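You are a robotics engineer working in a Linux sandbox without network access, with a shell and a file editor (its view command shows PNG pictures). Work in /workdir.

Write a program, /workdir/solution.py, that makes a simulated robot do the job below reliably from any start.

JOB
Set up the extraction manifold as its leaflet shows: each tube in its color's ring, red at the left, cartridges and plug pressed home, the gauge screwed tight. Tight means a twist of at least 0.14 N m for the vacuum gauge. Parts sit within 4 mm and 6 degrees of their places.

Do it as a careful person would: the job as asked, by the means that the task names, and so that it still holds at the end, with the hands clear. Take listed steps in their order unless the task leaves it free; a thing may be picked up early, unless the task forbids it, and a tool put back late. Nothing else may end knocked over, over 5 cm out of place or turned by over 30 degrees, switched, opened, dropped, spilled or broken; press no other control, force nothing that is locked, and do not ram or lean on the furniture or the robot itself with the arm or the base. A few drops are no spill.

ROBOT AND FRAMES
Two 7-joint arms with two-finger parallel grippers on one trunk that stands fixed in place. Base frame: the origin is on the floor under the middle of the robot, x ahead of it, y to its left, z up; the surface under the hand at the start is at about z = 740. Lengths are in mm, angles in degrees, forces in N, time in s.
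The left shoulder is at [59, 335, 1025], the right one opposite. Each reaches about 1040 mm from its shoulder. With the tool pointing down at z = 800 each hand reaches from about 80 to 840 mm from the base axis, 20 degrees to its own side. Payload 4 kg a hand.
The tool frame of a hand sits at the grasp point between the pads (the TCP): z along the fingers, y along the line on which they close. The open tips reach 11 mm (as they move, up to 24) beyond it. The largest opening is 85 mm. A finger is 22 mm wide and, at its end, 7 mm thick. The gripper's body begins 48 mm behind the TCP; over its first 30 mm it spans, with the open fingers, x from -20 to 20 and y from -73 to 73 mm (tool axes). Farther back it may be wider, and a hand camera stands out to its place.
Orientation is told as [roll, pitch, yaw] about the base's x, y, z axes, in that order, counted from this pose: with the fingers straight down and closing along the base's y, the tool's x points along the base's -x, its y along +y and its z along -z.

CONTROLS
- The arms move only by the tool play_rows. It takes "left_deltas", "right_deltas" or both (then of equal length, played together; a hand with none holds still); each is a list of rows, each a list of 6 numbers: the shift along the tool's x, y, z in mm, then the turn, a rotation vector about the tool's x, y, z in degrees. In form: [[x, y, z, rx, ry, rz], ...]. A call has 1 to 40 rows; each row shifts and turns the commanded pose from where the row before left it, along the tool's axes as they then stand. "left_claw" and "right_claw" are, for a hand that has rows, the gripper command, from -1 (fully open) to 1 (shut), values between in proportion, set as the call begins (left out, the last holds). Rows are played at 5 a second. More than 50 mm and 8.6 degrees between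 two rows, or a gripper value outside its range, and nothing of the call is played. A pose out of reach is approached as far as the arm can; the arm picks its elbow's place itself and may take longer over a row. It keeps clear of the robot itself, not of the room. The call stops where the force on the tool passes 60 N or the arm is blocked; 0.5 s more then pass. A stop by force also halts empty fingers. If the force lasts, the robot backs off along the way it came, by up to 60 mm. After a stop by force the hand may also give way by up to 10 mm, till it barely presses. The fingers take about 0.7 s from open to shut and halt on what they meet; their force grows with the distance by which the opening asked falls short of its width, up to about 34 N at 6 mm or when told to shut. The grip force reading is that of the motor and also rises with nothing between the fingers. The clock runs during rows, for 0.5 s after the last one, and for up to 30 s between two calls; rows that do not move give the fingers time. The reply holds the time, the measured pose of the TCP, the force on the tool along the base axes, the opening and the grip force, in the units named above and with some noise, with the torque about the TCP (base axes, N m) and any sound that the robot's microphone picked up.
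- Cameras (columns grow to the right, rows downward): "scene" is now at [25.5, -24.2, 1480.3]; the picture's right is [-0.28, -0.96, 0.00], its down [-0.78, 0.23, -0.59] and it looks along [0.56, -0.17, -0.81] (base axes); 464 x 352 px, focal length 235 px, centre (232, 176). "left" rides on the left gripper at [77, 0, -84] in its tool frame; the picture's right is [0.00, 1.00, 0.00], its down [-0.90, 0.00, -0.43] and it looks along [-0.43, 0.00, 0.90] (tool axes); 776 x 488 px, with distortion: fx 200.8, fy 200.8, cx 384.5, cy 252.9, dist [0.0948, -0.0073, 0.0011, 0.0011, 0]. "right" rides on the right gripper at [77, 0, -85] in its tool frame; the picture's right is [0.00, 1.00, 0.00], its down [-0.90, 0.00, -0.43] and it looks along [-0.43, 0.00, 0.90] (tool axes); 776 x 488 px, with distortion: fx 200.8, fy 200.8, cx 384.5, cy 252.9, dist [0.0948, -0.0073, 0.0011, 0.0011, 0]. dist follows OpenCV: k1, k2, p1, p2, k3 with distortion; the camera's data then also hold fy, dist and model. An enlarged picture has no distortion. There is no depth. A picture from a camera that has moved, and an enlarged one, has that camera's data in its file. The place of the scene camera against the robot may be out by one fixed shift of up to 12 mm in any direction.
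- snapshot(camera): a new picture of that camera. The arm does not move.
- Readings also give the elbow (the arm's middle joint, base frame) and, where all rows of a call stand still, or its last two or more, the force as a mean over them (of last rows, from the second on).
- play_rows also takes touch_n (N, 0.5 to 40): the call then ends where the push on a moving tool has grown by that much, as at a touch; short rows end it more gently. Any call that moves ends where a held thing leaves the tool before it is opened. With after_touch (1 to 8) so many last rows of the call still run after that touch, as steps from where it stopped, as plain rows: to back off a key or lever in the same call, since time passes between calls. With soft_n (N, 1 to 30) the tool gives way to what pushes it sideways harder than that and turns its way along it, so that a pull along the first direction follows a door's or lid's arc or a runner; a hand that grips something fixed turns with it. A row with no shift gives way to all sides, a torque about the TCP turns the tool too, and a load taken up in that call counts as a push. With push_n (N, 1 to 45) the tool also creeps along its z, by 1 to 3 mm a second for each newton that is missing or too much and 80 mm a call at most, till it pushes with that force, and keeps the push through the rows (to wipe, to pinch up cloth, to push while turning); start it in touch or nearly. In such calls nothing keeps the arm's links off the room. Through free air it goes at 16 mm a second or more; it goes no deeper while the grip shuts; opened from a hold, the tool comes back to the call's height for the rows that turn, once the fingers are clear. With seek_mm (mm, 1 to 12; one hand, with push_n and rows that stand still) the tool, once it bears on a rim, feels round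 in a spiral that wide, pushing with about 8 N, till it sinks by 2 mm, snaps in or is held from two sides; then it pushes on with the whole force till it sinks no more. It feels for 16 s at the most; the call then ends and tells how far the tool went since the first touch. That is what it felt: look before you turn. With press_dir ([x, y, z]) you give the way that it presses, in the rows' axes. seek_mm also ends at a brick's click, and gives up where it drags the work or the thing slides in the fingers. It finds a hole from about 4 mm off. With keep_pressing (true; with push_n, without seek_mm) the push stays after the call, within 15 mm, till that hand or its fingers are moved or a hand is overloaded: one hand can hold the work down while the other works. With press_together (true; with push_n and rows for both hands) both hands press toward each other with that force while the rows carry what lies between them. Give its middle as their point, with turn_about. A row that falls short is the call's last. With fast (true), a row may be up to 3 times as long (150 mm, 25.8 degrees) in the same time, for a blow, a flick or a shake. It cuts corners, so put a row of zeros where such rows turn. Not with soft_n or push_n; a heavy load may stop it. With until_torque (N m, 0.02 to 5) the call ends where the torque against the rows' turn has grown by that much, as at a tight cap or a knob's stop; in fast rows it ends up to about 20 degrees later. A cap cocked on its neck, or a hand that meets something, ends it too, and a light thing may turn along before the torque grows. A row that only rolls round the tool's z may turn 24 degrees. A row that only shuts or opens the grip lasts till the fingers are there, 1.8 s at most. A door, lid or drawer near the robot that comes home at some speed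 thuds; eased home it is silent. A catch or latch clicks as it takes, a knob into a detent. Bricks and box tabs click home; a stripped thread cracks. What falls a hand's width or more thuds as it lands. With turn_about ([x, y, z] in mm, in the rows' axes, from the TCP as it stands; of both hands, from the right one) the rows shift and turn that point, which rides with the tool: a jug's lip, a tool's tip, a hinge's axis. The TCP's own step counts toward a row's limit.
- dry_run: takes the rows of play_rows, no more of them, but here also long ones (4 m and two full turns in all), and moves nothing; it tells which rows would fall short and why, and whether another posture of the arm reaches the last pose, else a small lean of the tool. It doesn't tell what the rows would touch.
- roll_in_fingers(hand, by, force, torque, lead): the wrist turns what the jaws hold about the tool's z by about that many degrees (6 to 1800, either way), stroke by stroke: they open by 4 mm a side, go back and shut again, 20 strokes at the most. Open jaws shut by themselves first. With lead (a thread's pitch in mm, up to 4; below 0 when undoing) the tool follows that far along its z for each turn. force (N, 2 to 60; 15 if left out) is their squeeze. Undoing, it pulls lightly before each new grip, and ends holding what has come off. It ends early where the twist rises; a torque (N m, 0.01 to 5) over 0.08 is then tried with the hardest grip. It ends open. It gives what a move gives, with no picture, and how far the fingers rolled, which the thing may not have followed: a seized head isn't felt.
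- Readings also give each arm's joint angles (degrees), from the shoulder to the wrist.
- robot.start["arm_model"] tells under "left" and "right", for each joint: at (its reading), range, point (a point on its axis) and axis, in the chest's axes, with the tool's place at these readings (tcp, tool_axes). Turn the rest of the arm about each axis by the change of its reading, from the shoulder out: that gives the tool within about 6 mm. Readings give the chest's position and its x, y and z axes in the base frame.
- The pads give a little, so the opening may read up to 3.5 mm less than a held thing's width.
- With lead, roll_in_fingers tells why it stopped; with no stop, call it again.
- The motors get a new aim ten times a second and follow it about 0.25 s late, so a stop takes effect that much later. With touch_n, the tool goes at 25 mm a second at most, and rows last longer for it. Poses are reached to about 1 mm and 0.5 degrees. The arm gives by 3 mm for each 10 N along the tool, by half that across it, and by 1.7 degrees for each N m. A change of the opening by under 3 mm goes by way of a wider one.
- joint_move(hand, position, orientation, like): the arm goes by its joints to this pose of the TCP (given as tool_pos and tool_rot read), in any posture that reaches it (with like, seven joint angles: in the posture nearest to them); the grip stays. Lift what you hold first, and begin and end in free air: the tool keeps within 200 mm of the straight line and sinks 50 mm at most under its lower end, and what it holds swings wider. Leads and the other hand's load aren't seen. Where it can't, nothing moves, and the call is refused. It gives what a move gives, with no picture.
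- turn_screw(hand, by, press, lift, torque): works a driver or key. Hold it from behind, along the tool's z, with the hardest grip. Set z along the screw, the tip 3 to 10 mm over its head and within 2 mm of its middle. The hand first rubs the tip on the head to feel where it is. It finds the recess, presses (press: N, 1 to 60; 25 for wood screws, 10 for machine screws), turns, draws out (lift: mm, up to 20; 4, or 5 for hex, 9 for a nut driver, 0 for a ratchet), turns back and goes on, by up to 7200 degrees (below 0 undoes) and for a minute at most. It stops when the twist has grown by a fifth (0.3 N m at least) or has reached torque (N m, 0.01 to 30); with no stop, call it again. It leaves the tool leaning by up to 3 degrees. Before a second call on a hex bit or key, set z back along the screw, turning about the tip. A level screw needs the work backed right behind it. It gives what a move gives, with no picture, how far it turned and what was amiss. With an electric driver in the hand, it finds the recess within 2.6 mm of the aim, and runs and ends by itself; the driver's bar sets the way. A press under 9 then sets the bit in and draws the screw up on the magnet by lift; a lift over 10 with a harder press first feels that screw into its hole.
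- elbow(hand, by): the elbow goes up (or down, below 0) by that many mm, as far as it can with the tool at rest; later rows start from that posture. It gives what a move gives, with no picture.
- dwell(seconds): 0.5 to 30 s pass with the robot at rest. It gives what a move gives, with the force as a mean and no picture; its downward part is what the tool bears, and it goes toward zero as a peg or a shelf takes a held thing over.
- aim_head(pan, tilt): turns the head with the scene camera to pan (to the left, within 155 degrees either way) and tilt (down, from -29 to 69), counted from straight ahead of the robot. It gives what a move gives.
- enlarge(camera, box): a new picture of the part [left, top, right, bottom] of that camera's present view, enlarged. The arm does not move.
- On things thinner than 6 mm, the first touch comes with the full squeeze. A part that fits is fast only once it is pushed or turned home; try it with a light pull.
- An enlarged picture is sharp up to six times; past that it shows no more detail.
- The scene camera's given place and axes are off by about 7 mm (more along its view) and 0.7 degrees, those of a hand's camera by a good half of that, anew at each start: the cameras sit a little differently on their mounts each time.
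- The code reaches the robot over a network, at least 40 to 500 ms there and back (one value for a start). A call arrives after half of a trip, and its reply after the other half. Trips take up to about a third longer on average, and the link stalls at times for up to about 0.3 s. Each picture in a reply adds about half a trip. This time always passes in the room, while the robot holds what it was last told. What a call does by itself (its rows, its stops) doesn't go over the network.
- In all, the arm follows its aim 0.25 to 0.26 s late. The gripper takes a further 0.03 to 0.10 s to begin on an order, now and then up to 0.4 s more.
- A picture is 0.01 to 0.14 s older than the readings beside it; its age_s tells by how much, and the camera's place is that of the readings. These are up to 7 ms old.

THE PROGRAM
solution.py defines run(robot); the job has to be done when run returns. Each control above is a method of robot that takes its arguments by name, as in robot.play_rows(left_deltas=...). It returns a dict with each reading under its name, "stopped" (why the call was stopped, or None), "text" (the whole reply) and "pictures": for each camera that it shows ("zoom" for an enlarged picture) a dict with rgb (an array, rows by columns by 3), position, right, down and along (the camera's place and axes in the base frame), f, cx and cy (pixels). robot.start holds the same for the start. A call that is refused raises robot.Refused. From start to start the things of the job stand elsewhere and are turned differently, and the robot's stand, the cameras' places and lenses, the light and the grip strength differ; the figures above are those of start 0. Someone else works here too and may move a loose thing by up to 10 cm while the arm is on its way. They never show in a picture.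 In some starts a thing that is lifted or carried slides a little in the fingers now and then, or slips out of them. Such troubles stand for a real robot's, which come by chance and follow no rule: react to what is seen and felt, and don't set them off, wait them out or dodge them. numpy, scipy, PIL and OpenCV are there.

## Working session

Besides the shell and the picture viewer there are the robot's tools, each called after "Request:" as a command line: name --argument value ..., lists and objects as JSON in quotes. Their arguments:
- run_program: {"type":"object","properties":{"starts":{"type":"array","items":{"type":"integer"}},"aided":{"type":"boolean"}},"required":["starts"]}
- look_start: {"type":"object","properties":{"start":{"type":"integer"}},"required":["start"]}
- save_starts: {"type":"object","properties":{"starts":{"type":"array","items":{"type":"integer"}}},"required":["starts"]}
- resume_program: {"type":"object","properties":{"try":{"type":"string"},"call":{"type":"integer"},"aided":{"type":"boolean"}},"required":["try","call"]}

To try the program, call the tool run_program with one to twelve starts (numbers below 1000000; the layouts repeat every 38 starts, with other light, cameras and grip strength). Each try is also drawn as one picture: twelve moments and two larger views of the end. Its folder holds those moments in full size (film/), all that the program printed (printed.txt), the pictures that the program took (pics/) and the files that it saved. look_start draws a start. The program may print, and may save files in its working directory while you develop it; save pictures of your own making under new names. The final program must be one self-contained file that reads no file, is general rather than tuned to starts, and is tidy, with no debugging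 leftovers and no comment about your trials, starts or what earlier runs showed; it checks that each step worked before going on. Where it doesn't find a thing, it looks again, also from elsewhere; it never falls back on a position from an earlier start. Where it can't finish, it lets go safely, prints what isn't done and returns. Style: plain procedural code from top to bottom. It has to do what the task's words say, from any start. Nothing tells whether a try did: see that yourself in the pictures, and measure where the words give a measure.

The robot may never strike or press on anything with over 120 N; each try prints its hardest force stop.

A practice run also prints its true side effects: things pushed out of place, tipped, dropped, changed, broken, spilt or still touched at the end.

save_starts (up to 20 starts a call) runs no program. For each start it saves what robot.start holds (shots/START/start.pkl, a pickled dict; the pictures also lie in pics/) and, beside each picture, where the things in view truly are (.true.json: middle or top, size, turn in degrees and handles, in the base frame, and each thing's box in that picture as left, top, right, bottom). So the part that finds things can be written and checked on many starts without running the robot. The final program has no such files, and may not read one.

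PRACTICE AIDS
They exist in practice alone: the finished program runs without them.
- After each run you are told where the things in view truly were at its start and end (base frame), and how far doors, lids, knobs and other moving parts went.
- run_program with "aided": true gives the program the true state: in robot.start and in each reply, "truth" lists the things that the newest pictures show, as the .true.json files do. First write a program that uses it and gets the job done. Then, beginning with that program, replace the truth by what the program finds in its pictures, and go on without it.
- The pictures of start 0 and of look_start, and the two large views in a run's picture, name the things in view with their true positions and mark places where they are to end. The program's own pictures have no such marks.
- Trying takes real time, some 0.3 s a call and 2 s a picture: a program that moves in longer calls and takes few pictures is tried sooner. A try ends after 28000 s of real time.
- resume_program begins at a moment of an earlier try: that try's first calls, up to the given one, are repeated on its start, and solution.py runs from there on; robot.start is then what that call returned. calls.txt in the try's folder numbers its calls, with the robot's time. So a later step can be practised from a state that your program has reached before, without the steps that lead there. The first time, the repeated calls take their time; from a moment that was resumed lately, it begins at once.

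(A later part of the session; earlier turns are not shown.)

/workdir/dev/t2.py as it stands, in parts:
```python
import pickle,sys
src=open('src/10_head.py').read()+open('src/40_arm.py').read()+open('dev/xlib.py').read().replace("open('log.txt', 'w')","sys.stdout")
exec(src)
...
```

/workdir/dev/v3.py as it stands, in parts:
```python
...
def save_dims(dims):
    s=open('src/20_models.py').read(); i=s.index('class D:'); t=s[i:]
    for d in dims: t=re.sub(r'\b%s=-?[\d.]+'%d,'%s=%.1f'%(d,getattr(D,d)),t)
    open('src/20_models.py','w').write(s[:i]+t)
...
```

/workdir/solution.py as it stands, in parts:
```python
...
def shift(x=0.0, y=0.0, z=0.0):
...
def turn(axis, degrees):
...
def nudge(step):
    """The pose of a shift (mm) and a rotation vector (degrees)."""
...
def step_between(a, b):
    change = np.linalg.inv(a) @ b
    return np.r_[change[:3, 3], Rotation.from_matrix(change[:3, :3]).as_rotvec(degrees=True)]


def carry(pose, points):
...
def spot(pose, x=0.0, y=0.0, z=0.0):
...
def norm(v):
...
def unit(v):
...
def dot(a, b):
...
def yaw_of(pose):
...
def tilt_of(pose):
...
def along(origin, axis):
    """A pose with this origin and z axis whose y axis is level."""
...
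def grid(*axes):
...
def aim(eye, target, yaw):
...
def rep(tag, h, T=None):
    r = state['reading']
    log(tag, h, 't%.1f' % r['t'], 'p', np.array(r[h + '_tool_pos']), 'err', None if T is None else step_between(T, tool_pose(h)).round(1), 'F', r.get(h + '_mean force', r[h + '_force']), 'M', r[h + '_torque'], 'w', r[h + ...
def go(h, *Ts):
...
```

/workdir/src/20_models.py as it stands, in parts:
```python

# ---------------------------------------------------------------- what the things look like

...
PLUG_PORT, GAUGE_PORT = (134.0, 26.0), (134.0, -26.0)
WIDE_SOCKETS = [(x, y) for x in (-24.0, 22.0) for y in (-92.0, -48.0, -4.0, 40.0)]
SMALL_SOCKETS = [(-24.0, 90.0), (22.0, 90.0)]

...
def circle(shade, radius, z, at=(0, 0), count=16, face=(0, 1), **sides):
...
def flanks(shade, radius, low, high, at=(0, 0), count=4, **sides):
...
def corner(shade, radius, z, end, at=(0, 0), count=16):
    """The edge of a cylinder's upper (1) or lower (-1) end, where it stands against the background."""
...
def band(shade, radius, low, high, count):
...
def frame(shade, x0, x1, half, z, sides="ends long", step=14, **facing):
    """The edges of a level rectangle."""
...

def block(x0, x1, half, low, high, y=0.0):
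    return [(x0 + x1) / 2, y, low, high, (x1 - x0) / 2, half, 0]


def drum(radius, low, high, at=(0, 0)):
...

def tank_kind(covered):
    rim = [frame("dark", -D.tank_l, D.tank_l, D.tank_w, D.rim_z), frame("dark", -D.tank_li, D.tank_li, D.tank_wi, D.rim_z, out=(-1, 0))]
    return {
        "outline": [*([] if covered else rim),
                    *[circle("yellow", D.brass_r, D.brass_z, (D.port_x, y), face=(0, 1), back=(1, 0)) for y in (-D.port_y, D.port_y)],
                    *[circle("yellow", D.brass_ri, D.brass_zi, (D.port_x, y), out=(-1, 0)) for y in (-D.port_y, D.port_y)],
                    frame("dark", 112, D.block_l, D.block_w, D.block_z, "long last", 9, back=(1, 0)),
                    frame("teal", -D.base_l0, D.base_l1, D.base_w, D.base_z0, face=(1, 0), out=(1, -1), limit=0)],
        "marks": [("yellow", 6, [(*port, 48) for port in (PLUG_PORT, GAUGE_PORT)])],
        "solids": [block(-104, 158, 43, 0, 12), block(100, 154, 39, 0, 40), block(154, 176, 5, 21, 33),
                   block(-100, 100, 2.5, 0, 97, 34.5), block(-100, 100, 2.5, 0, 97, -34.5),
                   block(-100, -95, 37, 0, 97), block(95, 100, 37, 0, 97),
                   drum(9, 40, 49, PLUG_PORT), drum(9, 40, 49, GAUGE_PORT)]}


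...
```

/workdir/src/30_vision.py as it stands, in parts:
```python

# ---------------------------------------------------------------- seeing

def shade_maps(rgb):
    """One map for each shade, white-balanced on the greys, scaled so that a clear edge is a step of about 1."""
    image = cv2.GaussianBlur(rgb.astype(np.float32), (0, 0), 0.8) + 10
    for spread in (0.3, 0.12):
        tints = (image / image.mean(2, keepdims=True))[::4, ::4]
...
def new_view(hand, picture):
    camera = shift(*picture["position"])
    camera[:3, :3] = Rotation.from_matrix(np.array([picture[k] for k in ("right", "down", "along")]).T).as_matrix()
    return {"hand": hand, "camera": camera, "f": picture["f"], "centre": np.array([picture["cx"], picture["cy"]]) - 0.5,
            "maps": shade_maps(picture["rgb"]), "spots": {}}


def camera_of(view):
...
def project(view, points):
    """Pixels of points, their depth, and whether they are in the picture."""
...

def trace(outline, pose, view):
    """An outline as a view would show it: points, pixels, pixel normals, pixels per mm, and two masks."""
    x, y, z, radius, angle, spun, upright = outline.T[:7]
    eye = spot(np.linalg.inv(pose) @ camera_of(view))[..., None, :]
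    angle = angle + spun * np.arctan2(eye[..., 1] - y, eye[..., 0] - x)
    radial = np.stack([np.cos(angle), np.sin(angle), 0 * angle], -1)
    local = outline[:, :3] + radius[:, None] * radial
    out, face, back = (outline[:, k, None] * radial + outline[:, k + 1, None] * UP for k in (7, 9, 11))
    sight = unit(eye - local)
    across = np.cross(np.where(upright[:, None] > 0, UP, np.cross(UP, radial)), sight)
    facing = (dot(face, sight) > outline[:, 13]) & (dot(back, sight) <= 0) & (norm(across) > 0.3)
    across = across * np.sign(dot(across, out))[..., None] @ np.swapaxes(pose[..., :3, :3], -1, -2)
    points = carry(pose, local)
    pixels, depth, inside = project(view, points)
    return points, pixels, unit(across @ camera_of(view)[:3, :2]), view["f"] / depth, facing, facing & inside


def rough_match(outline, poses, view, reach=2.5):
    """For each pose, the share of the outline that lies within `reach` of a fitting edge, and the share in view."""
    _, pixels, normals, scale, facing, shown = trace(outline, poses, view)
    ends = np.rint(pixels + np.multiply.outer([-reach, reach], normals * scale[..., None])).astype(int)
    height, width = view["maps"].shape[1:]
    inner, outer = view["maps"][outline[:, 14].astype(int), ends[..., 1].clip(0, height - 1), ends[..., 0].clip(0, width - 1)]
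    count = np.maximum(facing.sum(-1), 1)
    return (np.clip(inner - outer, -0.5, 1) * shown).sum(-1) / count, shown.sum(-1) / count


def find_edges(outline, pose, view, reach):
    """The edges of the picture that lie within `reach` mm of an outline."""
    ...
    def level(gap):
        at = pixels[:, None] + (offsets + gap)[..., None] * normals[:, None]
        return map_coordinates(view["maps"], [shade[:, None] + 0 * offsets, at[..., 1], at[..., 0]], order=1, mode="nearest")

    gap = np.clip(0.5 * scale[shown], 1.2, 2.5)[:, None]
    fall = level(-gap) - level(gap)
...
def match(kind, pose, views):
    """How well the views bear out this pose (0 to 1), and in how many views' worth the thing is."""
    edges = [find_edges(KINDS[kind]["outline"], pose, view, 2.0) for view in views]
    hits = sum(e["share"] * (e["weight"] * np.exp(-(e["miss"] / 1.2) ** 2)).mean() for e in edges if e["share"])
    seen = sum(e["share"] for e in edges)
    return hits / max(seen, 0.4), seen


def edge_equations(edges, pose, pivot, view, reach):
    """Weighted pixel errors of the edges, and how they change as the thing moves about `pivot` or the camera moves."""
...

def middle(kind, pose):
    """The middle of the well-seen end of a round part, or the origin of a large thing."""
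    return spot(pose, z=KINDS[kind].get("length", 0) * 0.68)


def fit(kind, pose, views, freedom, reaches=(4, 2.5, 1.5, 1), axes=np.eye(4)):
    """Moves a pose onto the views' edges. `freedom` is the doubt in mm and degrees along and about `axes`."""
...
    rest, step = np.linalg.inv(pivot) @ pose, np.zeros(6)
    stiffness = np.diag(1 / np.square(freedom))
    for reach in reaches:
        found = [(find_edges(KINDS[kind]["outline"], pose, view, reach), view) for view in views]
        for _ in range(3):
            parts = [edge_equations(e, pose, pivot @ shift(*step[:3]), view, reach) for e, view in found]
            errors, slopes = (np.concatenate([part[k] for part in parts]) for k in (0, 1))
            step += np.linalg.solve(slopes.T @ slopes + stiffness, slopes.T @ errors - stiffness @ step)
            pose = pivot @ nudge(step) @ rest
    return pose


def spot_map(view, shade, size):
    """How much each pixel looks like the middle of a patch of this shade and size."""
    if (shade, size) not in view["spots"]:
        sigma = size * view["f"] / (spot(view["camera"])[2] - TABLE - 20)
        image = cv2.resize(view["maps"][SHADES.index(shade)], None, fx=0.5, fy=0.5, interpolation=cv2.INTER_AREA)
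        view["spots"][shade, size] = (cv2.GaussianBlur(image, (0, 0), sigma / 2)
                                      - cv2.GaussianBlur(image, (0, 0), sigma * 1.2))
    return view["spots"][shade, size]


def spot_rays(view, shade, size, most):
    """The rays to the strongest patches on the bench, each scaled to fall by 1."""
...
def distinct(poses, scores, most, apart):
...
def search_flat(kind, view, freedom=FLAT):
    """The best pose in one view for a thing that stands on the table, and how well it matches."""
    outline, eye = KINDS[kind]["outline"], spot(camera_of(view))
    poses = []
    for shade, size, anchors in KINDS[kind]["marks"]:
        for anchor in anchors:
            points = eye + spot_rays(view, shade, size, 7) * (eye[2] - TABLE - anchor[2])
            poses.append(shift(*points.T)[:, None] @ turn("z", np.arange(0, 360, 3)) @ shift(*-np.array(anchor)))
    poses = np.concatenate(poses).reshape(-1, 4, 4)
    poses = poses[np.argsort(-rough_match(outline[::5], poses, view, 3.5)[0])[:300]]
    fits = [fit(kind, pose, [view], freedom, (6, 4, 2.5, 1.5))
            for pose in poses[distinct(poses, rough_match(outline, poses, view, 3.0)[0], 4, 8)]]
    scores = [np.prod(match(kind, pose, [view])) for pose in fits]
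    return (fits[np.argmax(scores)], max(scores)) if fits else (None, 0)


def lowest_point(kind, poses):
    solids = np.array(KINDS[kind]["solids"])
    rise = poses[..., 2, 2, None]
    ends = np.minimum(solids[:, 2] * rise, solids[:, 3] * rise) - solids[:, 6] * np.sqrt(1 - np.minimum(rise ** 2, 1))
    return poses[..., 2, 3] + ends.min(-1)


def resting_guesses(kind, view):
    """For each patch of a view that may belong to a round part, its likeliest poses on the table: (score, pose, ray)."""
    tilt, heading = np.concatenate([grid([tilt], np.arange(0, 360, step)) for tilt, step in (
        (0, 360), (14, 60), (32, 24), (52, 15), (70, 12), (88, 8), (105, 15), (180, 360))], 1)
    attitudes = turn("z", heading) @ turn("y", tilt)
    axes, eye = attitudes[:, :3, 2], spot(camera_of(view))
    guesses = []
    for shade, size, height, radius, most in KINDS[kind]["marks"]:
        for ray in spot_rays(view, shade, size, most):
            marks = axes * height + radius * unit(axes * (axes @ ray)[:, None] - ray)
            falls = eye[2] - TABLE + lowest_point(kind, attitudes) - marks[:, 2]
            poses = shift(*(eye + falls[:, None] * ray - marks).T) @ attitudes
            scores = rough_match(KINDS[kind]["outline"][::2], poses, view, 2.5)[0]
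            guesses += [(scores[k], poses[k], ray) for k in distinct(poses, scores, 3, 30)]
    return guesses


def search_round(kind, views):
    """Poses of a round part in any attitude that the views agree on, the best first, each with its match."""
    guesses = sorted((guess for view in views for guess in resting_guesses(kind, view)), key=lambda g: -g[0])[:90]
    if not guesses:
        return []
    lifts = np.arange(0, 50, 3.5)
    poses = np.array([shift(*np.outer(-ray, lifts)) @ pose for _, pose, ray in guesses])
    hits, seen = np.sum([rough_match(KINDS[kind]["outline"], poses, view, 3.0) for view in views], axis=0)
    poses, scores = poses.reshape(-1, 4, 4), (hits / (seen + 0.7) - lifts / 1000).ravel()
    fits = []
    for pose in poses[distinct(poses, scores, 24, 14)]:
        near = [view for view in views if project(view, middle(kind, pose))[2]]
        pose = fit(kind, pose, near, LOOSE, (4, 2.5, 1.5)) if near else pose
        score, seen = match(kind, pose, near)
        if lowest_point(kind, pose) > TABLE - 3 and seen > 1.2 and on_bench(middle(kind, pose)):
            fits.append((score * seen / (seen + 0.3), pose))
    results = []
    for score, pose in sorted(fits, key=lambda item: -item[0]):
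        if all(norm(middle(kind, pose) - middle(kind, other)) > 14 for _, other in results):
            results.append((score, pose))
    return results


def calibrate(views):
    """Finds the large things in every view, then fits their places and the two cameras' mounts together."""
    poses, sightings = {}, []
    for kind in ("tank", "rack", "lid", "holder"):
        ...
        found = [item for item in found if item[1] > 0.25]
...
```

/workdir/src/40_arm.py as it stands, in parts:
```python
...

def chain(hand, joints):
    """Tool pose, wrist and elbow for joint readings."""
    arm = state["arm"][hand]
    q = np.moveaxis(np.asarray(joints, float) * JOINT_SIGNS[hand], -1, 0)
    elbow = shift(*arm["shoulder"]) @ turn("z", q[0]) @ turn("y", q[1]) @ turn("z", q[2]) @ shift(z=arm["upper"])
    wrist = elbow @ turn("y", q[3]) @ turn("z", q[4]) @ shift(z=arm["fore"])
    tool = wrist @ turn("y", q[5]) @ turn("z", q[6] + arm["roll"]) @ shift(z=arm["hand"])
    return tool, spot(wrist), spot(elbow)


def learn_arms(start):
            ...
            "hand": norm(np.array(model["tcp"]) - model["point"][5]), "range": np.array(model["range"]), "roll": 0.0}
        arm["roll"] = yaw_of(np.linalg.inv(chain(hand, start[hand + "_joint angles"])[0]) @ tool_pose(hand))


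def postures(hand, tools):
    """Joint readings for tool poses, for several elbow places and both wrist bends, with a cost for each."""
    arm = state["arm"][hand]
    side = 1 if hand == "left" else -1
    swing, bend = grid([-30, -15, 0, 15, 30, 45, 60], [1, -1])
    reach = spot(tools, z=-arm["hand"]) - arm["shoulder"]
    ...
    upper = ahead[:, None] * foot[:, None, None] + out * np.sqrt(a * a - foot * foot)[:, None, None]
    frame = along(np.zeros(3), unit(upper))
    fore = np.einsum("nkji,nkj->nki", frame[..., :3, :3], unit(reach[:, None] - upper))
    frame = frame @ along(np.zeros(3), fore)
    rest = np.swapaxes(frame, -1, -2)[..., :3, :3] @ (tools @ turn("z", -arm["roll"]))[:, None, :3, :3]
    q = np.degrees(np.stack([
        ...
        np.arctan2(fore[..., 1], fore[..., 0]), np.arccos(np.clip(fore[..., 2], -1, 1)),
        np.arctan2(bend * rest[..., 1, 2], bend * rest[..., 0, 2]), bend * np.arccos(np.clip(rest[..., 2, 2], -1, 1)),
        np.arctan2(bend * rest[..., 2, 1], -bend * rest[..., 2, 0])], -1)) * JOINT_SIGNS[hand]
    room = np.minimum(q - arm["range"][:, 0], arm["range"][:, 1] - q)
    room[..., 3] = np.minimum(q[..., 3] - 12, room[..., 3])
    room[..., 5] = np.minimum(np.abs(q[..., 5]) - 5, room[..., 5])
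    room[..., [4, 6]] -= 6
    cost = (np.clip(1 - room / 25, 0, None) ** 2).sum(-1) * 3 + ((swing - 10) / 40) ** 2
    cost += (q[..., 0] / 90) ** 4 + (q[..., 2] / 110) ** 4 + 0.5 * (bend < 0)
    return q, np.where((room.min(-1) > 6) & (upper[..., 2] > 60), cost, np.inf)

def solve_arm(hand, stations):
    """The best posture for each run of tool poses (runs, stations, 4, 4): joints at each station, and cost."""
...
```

```bash
cd /workdir; cp -r src src_old; cat > src/10_head.py <<'E'
"""Sets up the solid phase extraction manifold as its leaflet shows.

Order of work: the rack into the tank (red ring away from the valve block), the four tubes, the lid,
the four cartridges, the vent plug in the rear port, the vacuum gauge in the front port.
Things are found by fitting outline models to the hand cameras' pictures. Grips and paths are
chosen against a model of the arms and the bench. Lengths are in mm, poses are 4 x 4 matrices.
"""
import itertools
import time  # dev

import cv2
import numpy as np
from scipy.ndimage import map_coordinates
from scipy.spatial.transform import Rotation

TABLE = 740.0
HANDS = ("left", "right")
UP = np.array([0.0, 0.0, 1.0])
FINGERS_DOWN = np.diag([-1.0, 1.0, -1.0, 1.0])

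state = {}      # the robot, its newest readings, its arms and cameras, and what it holds
things = {}     # name -> its kind, its pose, and whether it is in its place


class Setback(Exception):
    """A step did not work out; it may be tried again."""


E
sed -n '/^# ---------------------------------------------------------------- poses/,$p' src_old/10_head.py | sed -e :a -e '/^\n*$/{$d;N;ba' -e '}' >> src/10_head.py
cat >> src/10_head.py <<'E'


def inverse(pose):
    return np.linalg.inv(pose)
E
sed -i 's/change = np.linalg.inv(a) @ b/change = inverse(a) @ b/' src/10_head.py
python - <<'E'
s=open('src_old/20_models.py').read()
head=s[:s.index('def tank_kind')]
head=head.replace('''WIDE_SOCKETS = [(x, y) for x in (-24.0, 22.0) for y in (-92.0, -48.0, -4.0, 40.0)]
SMALL_SOCKETS = [(-24.0, 90.0), (22.0, 90.0)]''','''WIDE_SOCKETS = [(x, y) for x in (-24.2, 21.8) for y in (-92.4, -48.4, -4.4, 39.6)]
SMALL_SOCKETS = [(-24.2, 89.5), (24.8, 89.5)]''').replace("what the things look like","the things")
head=head.replace('''def block(x0, x1, half, low, high, y=0.0):
''','''def block(x0, x1, half, low, high, y=0.0):
    """A solid: its middle (x, y), its bottom and top, its half lengths and the radius that rounds it."""
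''')
body='''def tank_kind(*rim):
    return {
        "outline": np.vstack([
            *rim, frame("dark", 112, 154, 40, 35.4, "long last", 9, back=(1, 0)),
            frame("teal", -103.5, 157.7, 42.7, 4.7, face=(1, 0), out=(1, -1), limit=0),
            *[circle("yellow", 9.5, 48.5, port, back=(1, 0)) for port in (PLUG_PORT, GAUGE_PORT)],
            *[circle("yellow", 3.6, 46.8, port, out=(-1, 0)) for port in (PLUG_PORT, GAUGE_PORT)]]),
        "marks": [("yellow", 6, (*port, 48)) for port in (PLUG_PORT, GAUGE_PORT)],
        "solids": np.array([
            block(-104, 158, 43, 0, 12), block(100, 154, 40, 0, 40), block(154, 176, 5, 21, 33),
            block(-100, 100, 2.5, 0, 97, 34.5), block(-100, 100, 2.5, 0, 97, -34.5), block(-100, -95, 37, 0, 97),
            block(95, 100, 37, 0, 97), drum(9, 40, 49, PLUG_PORT), drum(9, 40, 49, GAUGE_PORT)])}


def tube_kind(colour, x):
    return {
        "outline": np.vstack([band(colour, 7.9, 52.6, 69.6, 6), flanks("dark", 8, 8, 48, count=3),
                              corner("dark", 8, 75.5, 1, count=8)]),
        "marks": [(colour, 6, 61, 6, 6)], "solids": np.array([drum(8, 0, 75)]), "length": 75,
        "holds": [(45, 75, 8)], "base": "rack", "seats": [(x, 0, 4)], "mouth": 42, "rise": 100}


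# outline, marks: what a thing looks like, and the patches by which it is first noticed
# length, holds:  round parts only; their origin is the lower end, and they may be held at (bottom, top, radius)
# base, seats:    the thing it goes into, and where
# mouth, rise:    how far above its seat it enters, and from what height it is clear of its neighbours
KINDS = {
    "leaflet": {"solids": np.array([block(-120, 310, 480, -300, 2, -270)])},
    "tank": tank_kind(frame("dark", -99, 99, 36, 96.2), frame("dark", -95.1, 95.1, 32.1, 96.2, out=(-1, 0))),
    "covered tank": tank_kind(),
    "holder": {
        "outline": np.vstack([*[circle("light", 14.1, 30.7, at, 12) for at in WIDE_SOCKETS],
                              *[circle("light", 10, 18.6, at, 12) for at in SMALL_SOCKETS],
                              frame("dark", -45, 45, 113.2, 1.6)]),
        "marks": [("dark", 5, (*at, 30)) for at in WIDE_SOCKETS] + [("dark", 5, (*at, 18)) for at in SMALL_SOCKETS],
        "solids": np.array([block(-44, 44, 112, 0, 5), *[drum(14, 5, 32, at) for at in WIDE_SOCKETS],
                            *[drum(10, 5, 20, at) for at in SMALL_SOCKETS]])},
    "rack": {
        "outline": np.vstack([circle(colour, radius, 45.9, (x, 0), out=(out, 0))
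                              for colour, x in zip(RING_COLOURS, ROW) for radius, out in ((15.3, 1), (11, -1))]),
        "marks": [(colour, 11, (x, 0, 46)) for colour, x in zip(RING_COLOURS, ROW)],
        "solids": np.array([block(-92, 92, 29, 0, 4), block(-81, 81, 22, 0, 46),
                            block(-86, -80, 12, 0, 80), block(80, 86, 12, 0, 80)]),
        "base": "tank", "seats": [(0, 0, 14)], "mouth": 83, "rise": 108},
    "lid": {
        "outline": np.vstack([
            *[part for x in ROW for part in (corner("teal", 7, 52.2, 1, (x, 0)), corner("teal", 6.5, 42.7, -1, (x, 0)),
                                             flanks("teal", 6.5, 43, 52, (x, 0), 1))],
            frame("light", -99.8, 99.8, 36.8, 26.8, back=(1, 0)),
            frame("light", -99.8, 99.8, 36.8, 20.5, face=(1, 0), out=(1, -1), limit=0)]),
        "marks": [("teal", 5, (x, 0, 49)) for x in ROW[:2]],
        "solids": np.array([block(-95, 95, 32, 0, 20), block(-100, 100, 37, 20, 27.5), block(-82, 82, 13, 27.5, 42),
                            *[drum(7.5, 42, 54, (x, 0)) for x in ROW]]),
        "base": "tank", "seats": [(0, 0, 77)], "mouth": 20, "rise": 50},
    **{colour + " tube": tube_kind(colour, x) for colour, x in zip(RING_COLOURS, ROW)},
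    "cartridge": {
        "outline": np.vstack([
            band("purple", 7.5, 49.4, 54.4, 3), flanks("light", 7.2, 14, 70, count=8), corner("light", 11, 74.7, 1),
            circle("light", 11, 74.7, limit=0.5), circle("light", 6.4, 74.7, count=12, out=(-1, 0), limit=0.5),
            flanks("light", 1.9, 1, 9, count=3), corner("light", 1.2, 0, -1, count=6)]),
        "marks": [("purple", 4, 52, 6.5, 8)],
        "solids": np.array([drum(2, 0, 10), drum(7.8, 10, 72.5), drum(11, 72.5, 75)]), "length": 75,
        "holds": [(14, 72.5, 7.8), (72.5, 75, 11)],
        "base": "lid", "seats": [(x, 0, 43.5) for x in ROW], "mouth": 10.5, "rise": 90},
    "plug": {
        "outline": np.vstack([flanks("red", 7.4, 10, 25), corner("red", 7.5, 26.9, 1), corner("red", 7, 7.9, -1),
                              flanks("red", 3.8, 1, 6, count=3, face=(0, -1), limit=-0.4)]),
        "marks": [("red", 6, 18, 0, 6)], "solids": np.array([drum(4, 0, 9), drum(8, 9, 29)]), "length": 29,
        "holds": [(9, 28, 8)], "base": "tank", "seats": [(*PLUG_PORT, 41.5)], "mouth": 7.5, "rise": 60},
    "gauge": {
        "outline": np.vstack([
            circle("light", 18.3, 35.3, count=24, limit=0.2), flanks("dark", 20.2, 20, 34),
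            corner("dark", 20.3, 35.3, 1, count=24), corner("dark", 19.6, 17.8, -1, count=24),
            flanks("yellow", 3.7, 1, 8, count=3, face=(0, -1), limit=-0.4),
            flanks("yellow", 7, 10, 16, count=3, face=(0, -1), limit=-0.3)]),
        "marks": [("light", 11, 36, 0, 14), ("dark", 12, 27, 0, 8), ("yellow", 5, 9, 0, 7)],
        "solids": np.array([drum(4, 0, 9), drum(8, 9, 18), drum(20, 18, 36)]), "length": 36,
        "holds": [(18, 36, 20)], "base": "tank", "seats": [(*GAUGE_PORT, 46)], "mouth": 3, "rise": 60},
}
LARGE = ("tank", "holder", "rack", "lid")
ROUND = (*[colour + " tube" for colour in RING_COLOURS], *[f"cartridge {k}" for k in (1, 2, 3, 4)], "plug", "gauge")


def kind_of(name):
    if name == "tank" and is_placed("lid"):
        return "covered tank"
    return name.rstrip(" 1234")


def is_placed(name):
    return name in state["placed"]


def middle(kind, pose):
    """The middle of the well-seen end of a round part, or the origin of a large thing."""
    return spot(pose, z=KINDS[kind].get("length", 0) * 0.68)


def lowest_point(kind, poses):
    """The height of a round part's lowest point."""
    solids, rise = KINDS[kind]["solids"], poses[..., 2, 2, None]
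    ends = np.minimum(solids[:, 2] * rise, solids[:, 3] * rise) - solids[:, 6] * np.sqrt(1 - np.minimum(rise ** 2, 1))
    return poses[..., 2, 3] + ends.min(-1)


def hulls(kind):
    """For each solid of a thing, points whose hull it is."""
    ring = np.c_[np.cos(np.arange(8) * np.pi / 4), np.sin(np.arange(8) * np.pi / 4)]
    return [np.array([(*((x, y) + np.sign(way.round(3)) * (half_x, half_y) + way * radius), z)
                      for way in ring for z in (low, high)])
            for x, y, low, high, half_x, half_y, radius in KINDS[kind]["solids"]]


def gap_to(solids, points):
    """How far points are from the nearest of some solids."""
    flat = np.maximum(np.abs(points[..., None, :2] - solids[:, :2]) - solids[:, 4:6], 0)
    side = np.hypot(flat[..., 0], flat[..., 1]) - solids[:, 6]
    rise = np.maximum(solids[:, 2] - points[..., None, 2], points[..., None, 2] - solids[:, 3])
    return (np.hypot(np.maximum(side, 0), np.maximum(rise, 0)) + np.minimum(np.maximum(side, rise), 0)).min(-1)


def clearance(poses, balls, without=()):
    """For each pose, the least gap (up to 25) between balls (x, y, z, radius) that ride on it and the known things."""
    points = carry(poses, balls[..., :3])
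    radii = np.broadcast_to(balls[..., 3], points.shape[:-1])
    gaps = np.full(radii.shape, 25.0)
    for name, pose in things.items():
        if name not in without and name != state["held"]:
            corners = np.vstack(hulls(kind_of(name)))
            local = carry(inverse(pose), points)
            near = np.maximum(corners.min(0) - local, local - corners.max(0)).max(-1) < radii + 25
            gaps[near] = np.minimum(gaps[near], gap_to(KINDS[kind_of(name)]["solids"], local[near]) - radii[near])
    return gaps.min(-1)
'''
open('src/20_models.py','w').write(head+body)
s=open('src/10_head.py').read().replace("things = {}     # name -> its kind, its pose, and whether it is in its place","things = {}     # name -> pose").replace("its arms and cameras, and what it holds","its arms and cameras, what it holds and what is done")
open('src/10_head.py','w').write(s)

# ---- vision
s=open('src_old/30_vision.py').read().replace('np.linalg.inv','inverse')
s=s.replace('''"maps": shade_maps(picture["rgb"]), "spots": {}}''','''"maps": shade_maps(picture["rgb"]), "hidden": np.zeros(picture["rgb"].shape[:2], np.uint8), "spots": {}}''')
s=s.replace('''def trace(outline''','''def covered(view, bodies):
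    """The view without what lies behind these convex bodies, each given by its points."""
    hidden = view["hidden"].copy()
    for points in bodies:
        cv2.fillConvexPoly(hidden, cv2.convexHull(project(view, points)[0].clip(-5000, 5000).astype(np.int32)), 1)
    return view | {"hidden": cv2.dilate(hidden, np.ones((7, 7), np.uint8))}


def trace(outline''')
s=s.replace('''    return points, pixels, unit(across @ camera_of(view)[:3, :2]), view["f"] / depth, facing, facing & inside
''','''    column, row = np.moveaxis((pixels * inside[..., None]).astype(int), -1, 0)
    shown = facing & inside & (view["hidden"][row, column] == 0)
    return points, pixels, unit(across @ camera_of(view)[:3, :2]), view["f"] / depth, facing, shown
''')
s=s.replace('''    inner, outer = view["maps"][outline[:, 14].astype(int), ends[..., 1].clip(0, height - 1), ends[..., 0].clip(0, width - 1)]
''','''    rows, columns = ends[..., 1].clip(0, height - 1), ends[..., 0].clip(0, width - 1)
    inner, outer = view["maps"][outline[:, 14].astype(int), rows, columns]
''')
s=s.replace('''        return map_coordinates(view["maps"], [shade[:, None] + 0 * offsets, at[..., 1], at[..., 0]], order=1, mode="nearest")
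''','''        return map_coordinates(view["maps"], [shade[:, None] + 0 * offsets, at[..., 1], at[..., 0]],
                               order=1, mode="nearest")
''')
i=s.index('def middle(kind'); j=s.index('def fit(kind'); s=s[:i]+s[j:]
s=s.replace('''def fit(kind, pose, views, freedom, reaches=(4, 2.5, 1.5, 1), axes=np.eye(4)):
    """Moves a pose onto the views' edges. `freedom` is the doubt in mm and degrees along and about `axes`."""
    pivot = shift(*middle(kind, pose) - spot(axes)) @ axes
''','''def fit(kind, pose, views, freedom, reaches=(4, 2.5, 1.5, 1), pivot=None):
    """Moves a pose onto the views' edges. `freedom` is the doubt in mm and degrees along and about a pivot's axes."""
    pivot = shift(*middle(kind, pose)) if pivot is None else pivot
''')
s=s.replace('''inverse(state["leaflet"]), points)
    return (points[..., 0] > 240) & (np.abs(points[..., 1] + 120) < 560) & ((ahead[..., 2] > 2) | (ahead[..., 1] > 210))''','''inverse(things["leaflet"]), points)
    before_leaflet = (ahead[..., 2] > 2) | (ahead[..., 1] > 210)
    return (points[..., 0] > 220) & (np.abs(points[..., 1] + 80) < 620) & before_leaflet''')
s=s.replace('''    for shade, size, anchors in KINDS[kind]["marks"]:
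        for anchor in anchors:
            points = eye + spot_rays(view, shade, size, 7) * (eye[2] - TABLE - anchor[2])
            poses.append(shift(*points.T)[:, None] @ turn("z", np.arange(0, 360, 3)) @ shift(*-np.array(anchor)))
''','''    for shade, size, anchor in KINDS[kind]["marks"]:
        points = eye + spot_rays(view, shade, size, 7) * (eye[2] - TABLE - anchor[2])
        poses.append(shift(*points.T)[:, None] @ turn("z", np.arange(0, 360, 3)) @ shift(*-np.array(anchor)))
''')
i=s.index('def lowest_point'); j=s.index('def resting_guesses'); s=s[:i]+s[j:]
open('/tmp/v.py','w').write(s); print(s[s.index('def spot_map'):s.index('def resting_guesses')])
E
diff src_old/30_vision.py src/30_vision.py | head -3; cp /tmp/v.py src/30_vision.py
```

```text
def spot_map(view, shade, size):
    """How much each pixel looks like the middle of a patch of this shade and size."""
    if (shade, size) not in view["spots"]:
        sigma = size * view["f"] / (spot(view["camera"])[2] - TABLE - 20)
        image = cv2.resize(view["maps"][SHADES.index(shade)], None, fx=0.5, fy=0.5, interpolation=cv2.INTER_AREA)
        view["spots"][shade, size] = (cv2.GaussianBlur(image, (0, 0), sigma / 2)
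                                      - cv2.GaussianBlur(image, (0, 0), sigma * 1.2))
    return view["spots"][shade, size]


def spot_rays(view, shade, size, most):
    """The rays to the strongest patches on the bench, each scaled to fall by 1."""
    image = spot_map(view, shade, size)
    rows, columns = np.nonzero((image >= cv2.dilate(image, np.ones((7, 7)))) & (image > 0.05))
    pixels = np.c_[columns, rows][np.argsort(-image[rows, columns])] * 2 + 0.5
    rays = np.c_[(pixels - view["centre"]) / view["f"], np.ones(len(pixels))] @ camera_of(view)[:3, :3].T
    rays = rays[rays[:, 2] < -0.2]
    rays = rays / -rays[:, 2:]
    eye = spot(camera_of(view))
    return rays[on_bench(eye + rays * (eye[2] - TABLE - 40))][:most]


def on_bench(points):
    ahead = carry(inverse(things["leaflet"]), points)
    before_leaflet = (ahead[..., 2] > 2) | (ahead[..., 1] > 210)
    return (points[..., 0] > 220) & (np.abs(points[..., 1] + 80) < 620) & before_leaflet


def distinct(poses, scores, most, apart):
    """Numbers of the best poses, no two of which put the origin and the tips of their axes within `apart`."""
    tips = carry(poses, np.vstack([np.zeros(3), 50 * np.eye(3)]))
    picked, scores = [], scores.copy()
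    while len(picked) < most and len(scores) and scores.max() > 0:
        picked.append(scores.argmax())
        scores[norm(tips - tips[picked[-1]]).max(1) < apart] = 0
    return picked


FLAT = np.array([50, 50, 0.05, 0.02, 0.02, 20])
LOOSE = np.array([50, 50, 50, 30, 30, 30])


def search_flat(kind, view, freedom=FLAT):
    """The best pose in one view for a thing that stands on the table, and how well it matches."""
    outline, eye = KINDS[kind]["outline"], spot(camera_of(view))
    poses = []
    for shade, size, anchor in KINDS[kind]["marks"]:
        points = eye + spot_rays(view, shade, size, 7) * (eye[2] - TABLE - anchor[2])
        poses.append(shift(*points.T)[:, None] @ turn("z", np.arange(0, 360, 3)) @ shift(*-np.array(anchor)))
    poses = np.concatenate(poses).reshape(-1, 4, 4)
    poses = poses[np.argsort(-rough_match(outline[::5], poses, view, 3.5)[0])[:300]]
    fits = [fit(kind, pose, [view], freedom, (6, 4, 2.5, 1.5))
            for pose in poses[distinct(poses, rough_match(outline, poses, view, 3.0)[0], 4, 8)]]
    scores = [np.prod(match(kind, pose, [view])) for pose in fits]
    return (fits[np.argmax(scores)], max(scores)) if fits else (None, 0)
```

```bash
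cd /workdir; python - <<'E'
s=open('src/30_vision.py').read()
s=s[:s.index('def calibrate')]
s=s.replace('''    """How well the views bear out this pose (0 to 1), and in how many views' worth the thing is."""''','''    """How well the views bear out this pose (about 1 for a clear sight), and in how many views' worth the thing is."""''')
s=s.replace('''    return hits / max(seen, 0.4), seen''','''    return hits / max(seen, 0.3) / KINDS[kind]["clear"], seen''')
s=s.replace('''FLAT = np.array([50, 50, 0.05, 0.02, 0.02, 20])
LOOSE = np.array([50, 50, 50, 30, 30, 30])


''','').replace('''# ---------------------------------------------------------------- seeing
''','''# ---------------------------------------------------------------- seeing

FLAT = np.array([50, 50, 0.05, 0.02, 0.02, 20])     # the freedom of a thing that stays at its height and tilt
LOOSE = np.array([50, 50, 50, 30, 30, 30])

''')
s=s.replace("def search_flat(kind, view, freedom=FLAT):","def search_flat(kind, view, freedom):")
s=s.replace('''def resting_guesses''','''def search_large(kind, views, freedom=FLAT):
    """The pose on the table that most views agree on, and those views, each with the pose that it shows."""
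    found = [(*search_flat(kind, view, freedom), view) for view in views]
    found = [item for item in found if item[1] > 0.3]
    if not found:
        return None, []
    support = [own + sum(score for other, score, _ in found if norm(spot(other) - spot(pose)) < 25)
               for pose, own, _ in found]
    best, agreeing = found[np.argmax(support)][0], []
    for pose, _, view in found:
        pose = pose @ turn("z", 180 * (kind == "lid" and pose[:3, 0] @ best[:3, 0] < 0))
        if norm(spot(pose) - spot(best)) < 25 and pose[:3, 0] @ best[:3, 0] > 0.99:
            agreeing.append((view, pose))
    return shift(*spot(best)[:2], TABLE) @ turn("z", yaw_of(best)), agreeing


def resting_guesses''')
s=s.replace('''    """For each patch of a view that may belong to a round part, its likeliest poses on the table: (score, pose, ray)."""''','''    """The likeliest poses on the table for each patch that may belong to a round part: (score, pose, ray)."""''')
s=s.replace('''    """Poses of a round part in any attitude that the views agree on, the best first, each with its match."""''','''    """Poses of a round part in any attitude that the views agree on, the best first."""''')
s=s.replace('''            fits.append((score * seen / (seen + 0.3), pose))
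    results = []
    for score, pose in sorted(fits, key=lambda item: -item[0]):
        if all(norm(middle(kind, pose) - middle(kind, other)) > 14 for _, other in results):
            results.append((score, pose))
    return results
''','''            fits.append((score * seen / (seen + 0.3) - 0.1 * (tilt_of(pose) > 120) + 0.1 * in_socket(pose), pose))
    log(kind, [(round(score, 2), middle(kind, pose).round()) for score, pose in sorted(fits, key=lambda item: -item[0])[:6]])  # dev
    return [pose for score, pose in sorted(fits, key=lambda item: -item[0]) if score > 0.55]


def in_socket(pose):
    foot = carry(inverse(things.get("holder", np.eye(4))), [spot(pose)])[0]
    return tilt_of(pose) < 10 and norm(foot - np.c_[WIDE_SOCKETS, np.full(8, 5)]).min() < 5
''')
s+='''def search_leaflet(views):
    """The leaflet leans back behind the work: first its foot, then its sides."""
    x, yaw = grid(np.arange(650, 950, 2.5), np.arange(-10, 10.1, 0.7))
    poses = shift(x, -150, TABLE + 4.5) @ turn("z", yaw) @ turn("y", -60)
    scores = sum(rough_match(frame("light", 0, 0, 260, 0, "first", 12), poses, view)[0] for view in views)
    if scores.max() > 1:
        poses = poses[scores.argmax()] @ shift(y=np.arange(-250, 300, 2))
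        scores = sum(rough_match(frame("light", 0, 200, 210, 0, "long", 10), poses, view)[0] for view in views)
        things["leaflet"] = poses[scores.argmax() if scores.max() > 0.7 else -1]


def calibrate(views):
    """Finds the large things in every view, then fits their places and the two cameras' mounts together."""
    poses, sightings = {}, []
    for kind in LARGE:
        best, agreeing = search_large(kind, views, FLAT + [0, 0, 8, 0.5, 0.5, 0])
        for view, pose in agreeing:
            poses[kind] = best
            sightings.append((kind, view, find_edges(KINDS[kind]["outline"], pose, view, 1.5)))
    names = [*HANDS, *poses]
    stiffness = np.diag(1 / np.r_[np.tile([6, 6, 6, 0.6, 0.6, 0.6], 2), np.tile(FLAT, len(poses))] ** 2)
    for reach in (30, 10, 3, 1.5, 1.5, 1, 1):
        if reach < 3:
            sightings = [(kind, view, find_edges(KINDS[kind]["outline"], poses[kind], view, reach))
                         for kind, view, _ in sightings]
        normal, gain = stiffness.copy(), np.zeros(len(stiffness))
        gain[:12] = -stiffness[:12, :12] @ np.concatenate([step_between(np.eye(4), state["mount"][h]) for h in HANDS])
        for kind, view, edges in sightings:
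            errors, by_thing, by_camera = edge_equations(edges, poses[kind], poses[kind], view, reach)
            slopes = np.zeros((len(errors), len(names), 6))
            slopes[:, names.index(kind)], slopes[:, names.index(view["hand"])] = by_thing, by_camera
            slopes = slopes.reshape(len(errors), len(gain))
            normal += slopes.T @ slopes
            gain += slopes.T @ errors
        for name, step in zip(names, np.linalg.solve(normal, gain).reshape(-1, 6)):
            if name in HANDS:
                state["mount"][name] = state["mount"][name] @ nudge(step)
            else:
                poses[name] = poses[name] @ shift(*step[:2]) @ turn("z", step[5])
    things.update(poses)


def relocate(name, pose):
    """Notes a thing's new pose; what has been put into it goes along."""
    change = pose @ inverse(things.get(name, pose))
    things[name] = pose
    for other in state["placed"]:
        if KINDS[kind_of(other)]["base"] == name:
            relocate(other, change @ things[other])


def settled(kind, pose):
    """A round part's pose with its y axis level; one that stands on a flat end stands straight."""
    axis = pose[:3, 2]
    if kind != "cartridge" and abs(axis[2]) > np.cos(np.radians(6)):
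        axis = UP * np.sign(axis[2])
    return along(middle(kind, pose), axis) @ shift(*-middle(kind, np.eye(4)))


def refresh(views):
    """Brings every loose thing up to date. What no view shows is forgotten."""
    loose = [name for name in LARGE + ROUND if name != state["held"] and not is_placed(name)]
    for name in loose:
        kind = kind_of(name)
        pose = fit(kind, things[name], views, FLAT if name in LARGE else LOOSE) if name in things else None
        score, seen = (0, 0) if pose is None else match(kind, pose, views)
        if name in LARGE and score < 0.85:
            other = search_large(kind, views)[0]
            other = None if other is None else fit(kind, other, views, FLAT)
            if other is not None and match(kind, other, views)[0] > score:
                pose, (score, seen) = other, match(kind, other, views)
        log("refresh", name, round(score, 2), round(seen, 1))  # dev
        if score > (0.45 if name in LARGE else 0.65) and seen > (0.5 if name in LARGE else 1.2):
            relocate(name, pose if name in LARGE else settled(kind, pose))
        elif name != "tank" or not state["placed"]:
            things.pop(name, None)
    for kind, names in itertools.groupby([name for name in loose if name in ROUND and name not in things], kind_of):
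        names = list(names)
        for pose in search_round(kind, views):
            if names and clearance(pose, np.r_[middle(kind, np.eye(4)), 0][None]) > (1 if kind == "plug" else 3):
                things[names.pop(0)] = settled(kind, pose)
    return [name for name in loose if name not in things]


def track(name, view):
    """Fits a thing anew to one close view and returns how far it has moved. One that is gone must be searched for."""
    kind = kind_of(name)
    pose = fit(kind, things[name], [view], np.array([4, 4, 0.1, 0.05, 0.05, 4]))
    score, seen = match(kind, pose, [view])
    moved = norm(middle(kind, pose) - middle(kind, things[name]))
    log("track", name, "%.2f %.2f" % (score, seen), middle(kind, pose) - middle(kind, things[name]), view["number"])  # dev
    if score > (0.7 if name in LARGE else 0.55):
        relocate(name, pose)
        return moved
    if seen > 0.3 and name not in state["doubted"]:
        state["doubted"].add(name)
        raise lost(f"the {name} is not where it was")
    return 0


def lost(reason):
    state["stale"] = True
    return Setback(reason)


def track_held(view, tool):
    """Measures how the held thing sits in the fingers and returns how far its ends have slid."""
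    kind = kind_of(state["held"])
    outline, before, pads = KINDS[kind]["outline"], tool @ state["grip"], tool @ shift(z=15)
    freedom = np.array([1, 0.3, 4, 0.3, 1, 0.3] if "tube" in kind else [2, 0.3, 2, 0.3, 4, 0.3])
    x, z, pitch = grid(np.arange(-12, 13, 2), np.arange(-12, 19, 3), np.arange(-30, 31, 3))
    poses = pads @ shift(x, 0, z) @ turn("y", pitch) @ inverse(pads) @ before
    scores = rough_match(outline[::2], poses, view, 1.5)[0] - (np.abs(x) + np.abs(z) + np.abs(pitch)) / 400
    fits = [fit(kind, pose, [view], freedom, (2.5, 1.5, 1, 1), pads)
            for pose in (before, *poses[distinct(poses, scores, 3, 5)])]
    matches = np.array([match(kind, pose, [view])[0] for pose in fits])
    best = np.argmax(matches + 0.12 * (np.arange(len(fits)) == 0))
    log("held", kind, matches, step_between(pads, fits[best] @ inverse(before) @ pads), view["number"])  # dev
    if matches[best] < 0.4:
        return 0
    state["grip"] = inverse(tool) @ fits[best]
    ends = np.vstack(hulls(kind))
    return norm(carry(fits[best], ends) - carry(before, ends)).max()
'''
open('src/30_vision.py','w').write(s)
s=open('src/20_models.py').read()
s=s.replace('''(*port, 48)) for port in (PLUG_PORT, GAUGE_PORT)],''','''(*port, 48)) for port in (PLUG_PORT, GAUGE_PORT)], "clear": 0.8,''')
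s=s.replace('''"marks": [(colour, 6, 61, 6, 6)],''','''"marks": [(colour, 6, 61, 6, 6)], "clear": 0.62,''')
s=s.replace('''        "solids": np.array([block(-44, 44''','''        "clear": 0.67,
        "solids": np.array([block(-44, 44''')
s=s.replace('''(x, 0, 46)) for colour, x in zip(RING_COLOURS, ROW)],''','''(x, 0, 46)) for colour, x in zip(RING_COLOURS, ROW)], "clear": 0.9,''')
s=s.replace('''for x in ROW[:2]],''','''for x in ROW[:2]], "clear": 0.83,''').replace('''52, 6.5, 8)],''','''52, 6.5, 8)], "clear": 0.55,''').replace('''[("red", 6, 18, 0, 6)],''','''[("red", 6, 18, 0, 6)], "clear": 0.72,
       ''').replace('''("yellow", 5, 9, 0, 7)],''','''("yellow", 5, 9, 0, 7)], "clear": 0.72,''')
s=s.replace('''# length, holds:''','''# clear:          the share of the outline that a clear picture bears out
# length, holds:''')
open('src/20_models.py','w').write(s)
s=open('src/40_arm.py').read().replace('np.linalg.inv','inverse')
s=s.replace('''    """Tool pose, wrist and elbow for joint readings."""''','''    """The tool's pose for joint readings."""''').replace('''    tool = wrist @ turn("y", q[5]) @ turn("z", q[6] + arm["roll"]) @ shift(z=arm["hand"])
    return tool, spot(wrist), spot(elbow)''','''    return wrist @ turn("y", q[5]) @ turn("z", q[6] + arm["roll"]) @ shift(z=arm["hand"])''').replace('start[hand + "_joint angles"])[0])','reading(hand, "joint angles")))')
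s=s.replace("for several elbow places and both wrist bends, with a cost for each","for several places of the elbow, with a cost for each").replace("swing, bend = grid([-30, -15, 0, 15, 30, 45, 60], [1, -1])","swing = np.array([-30, -15, 0, 15, 30, 45, 60])")
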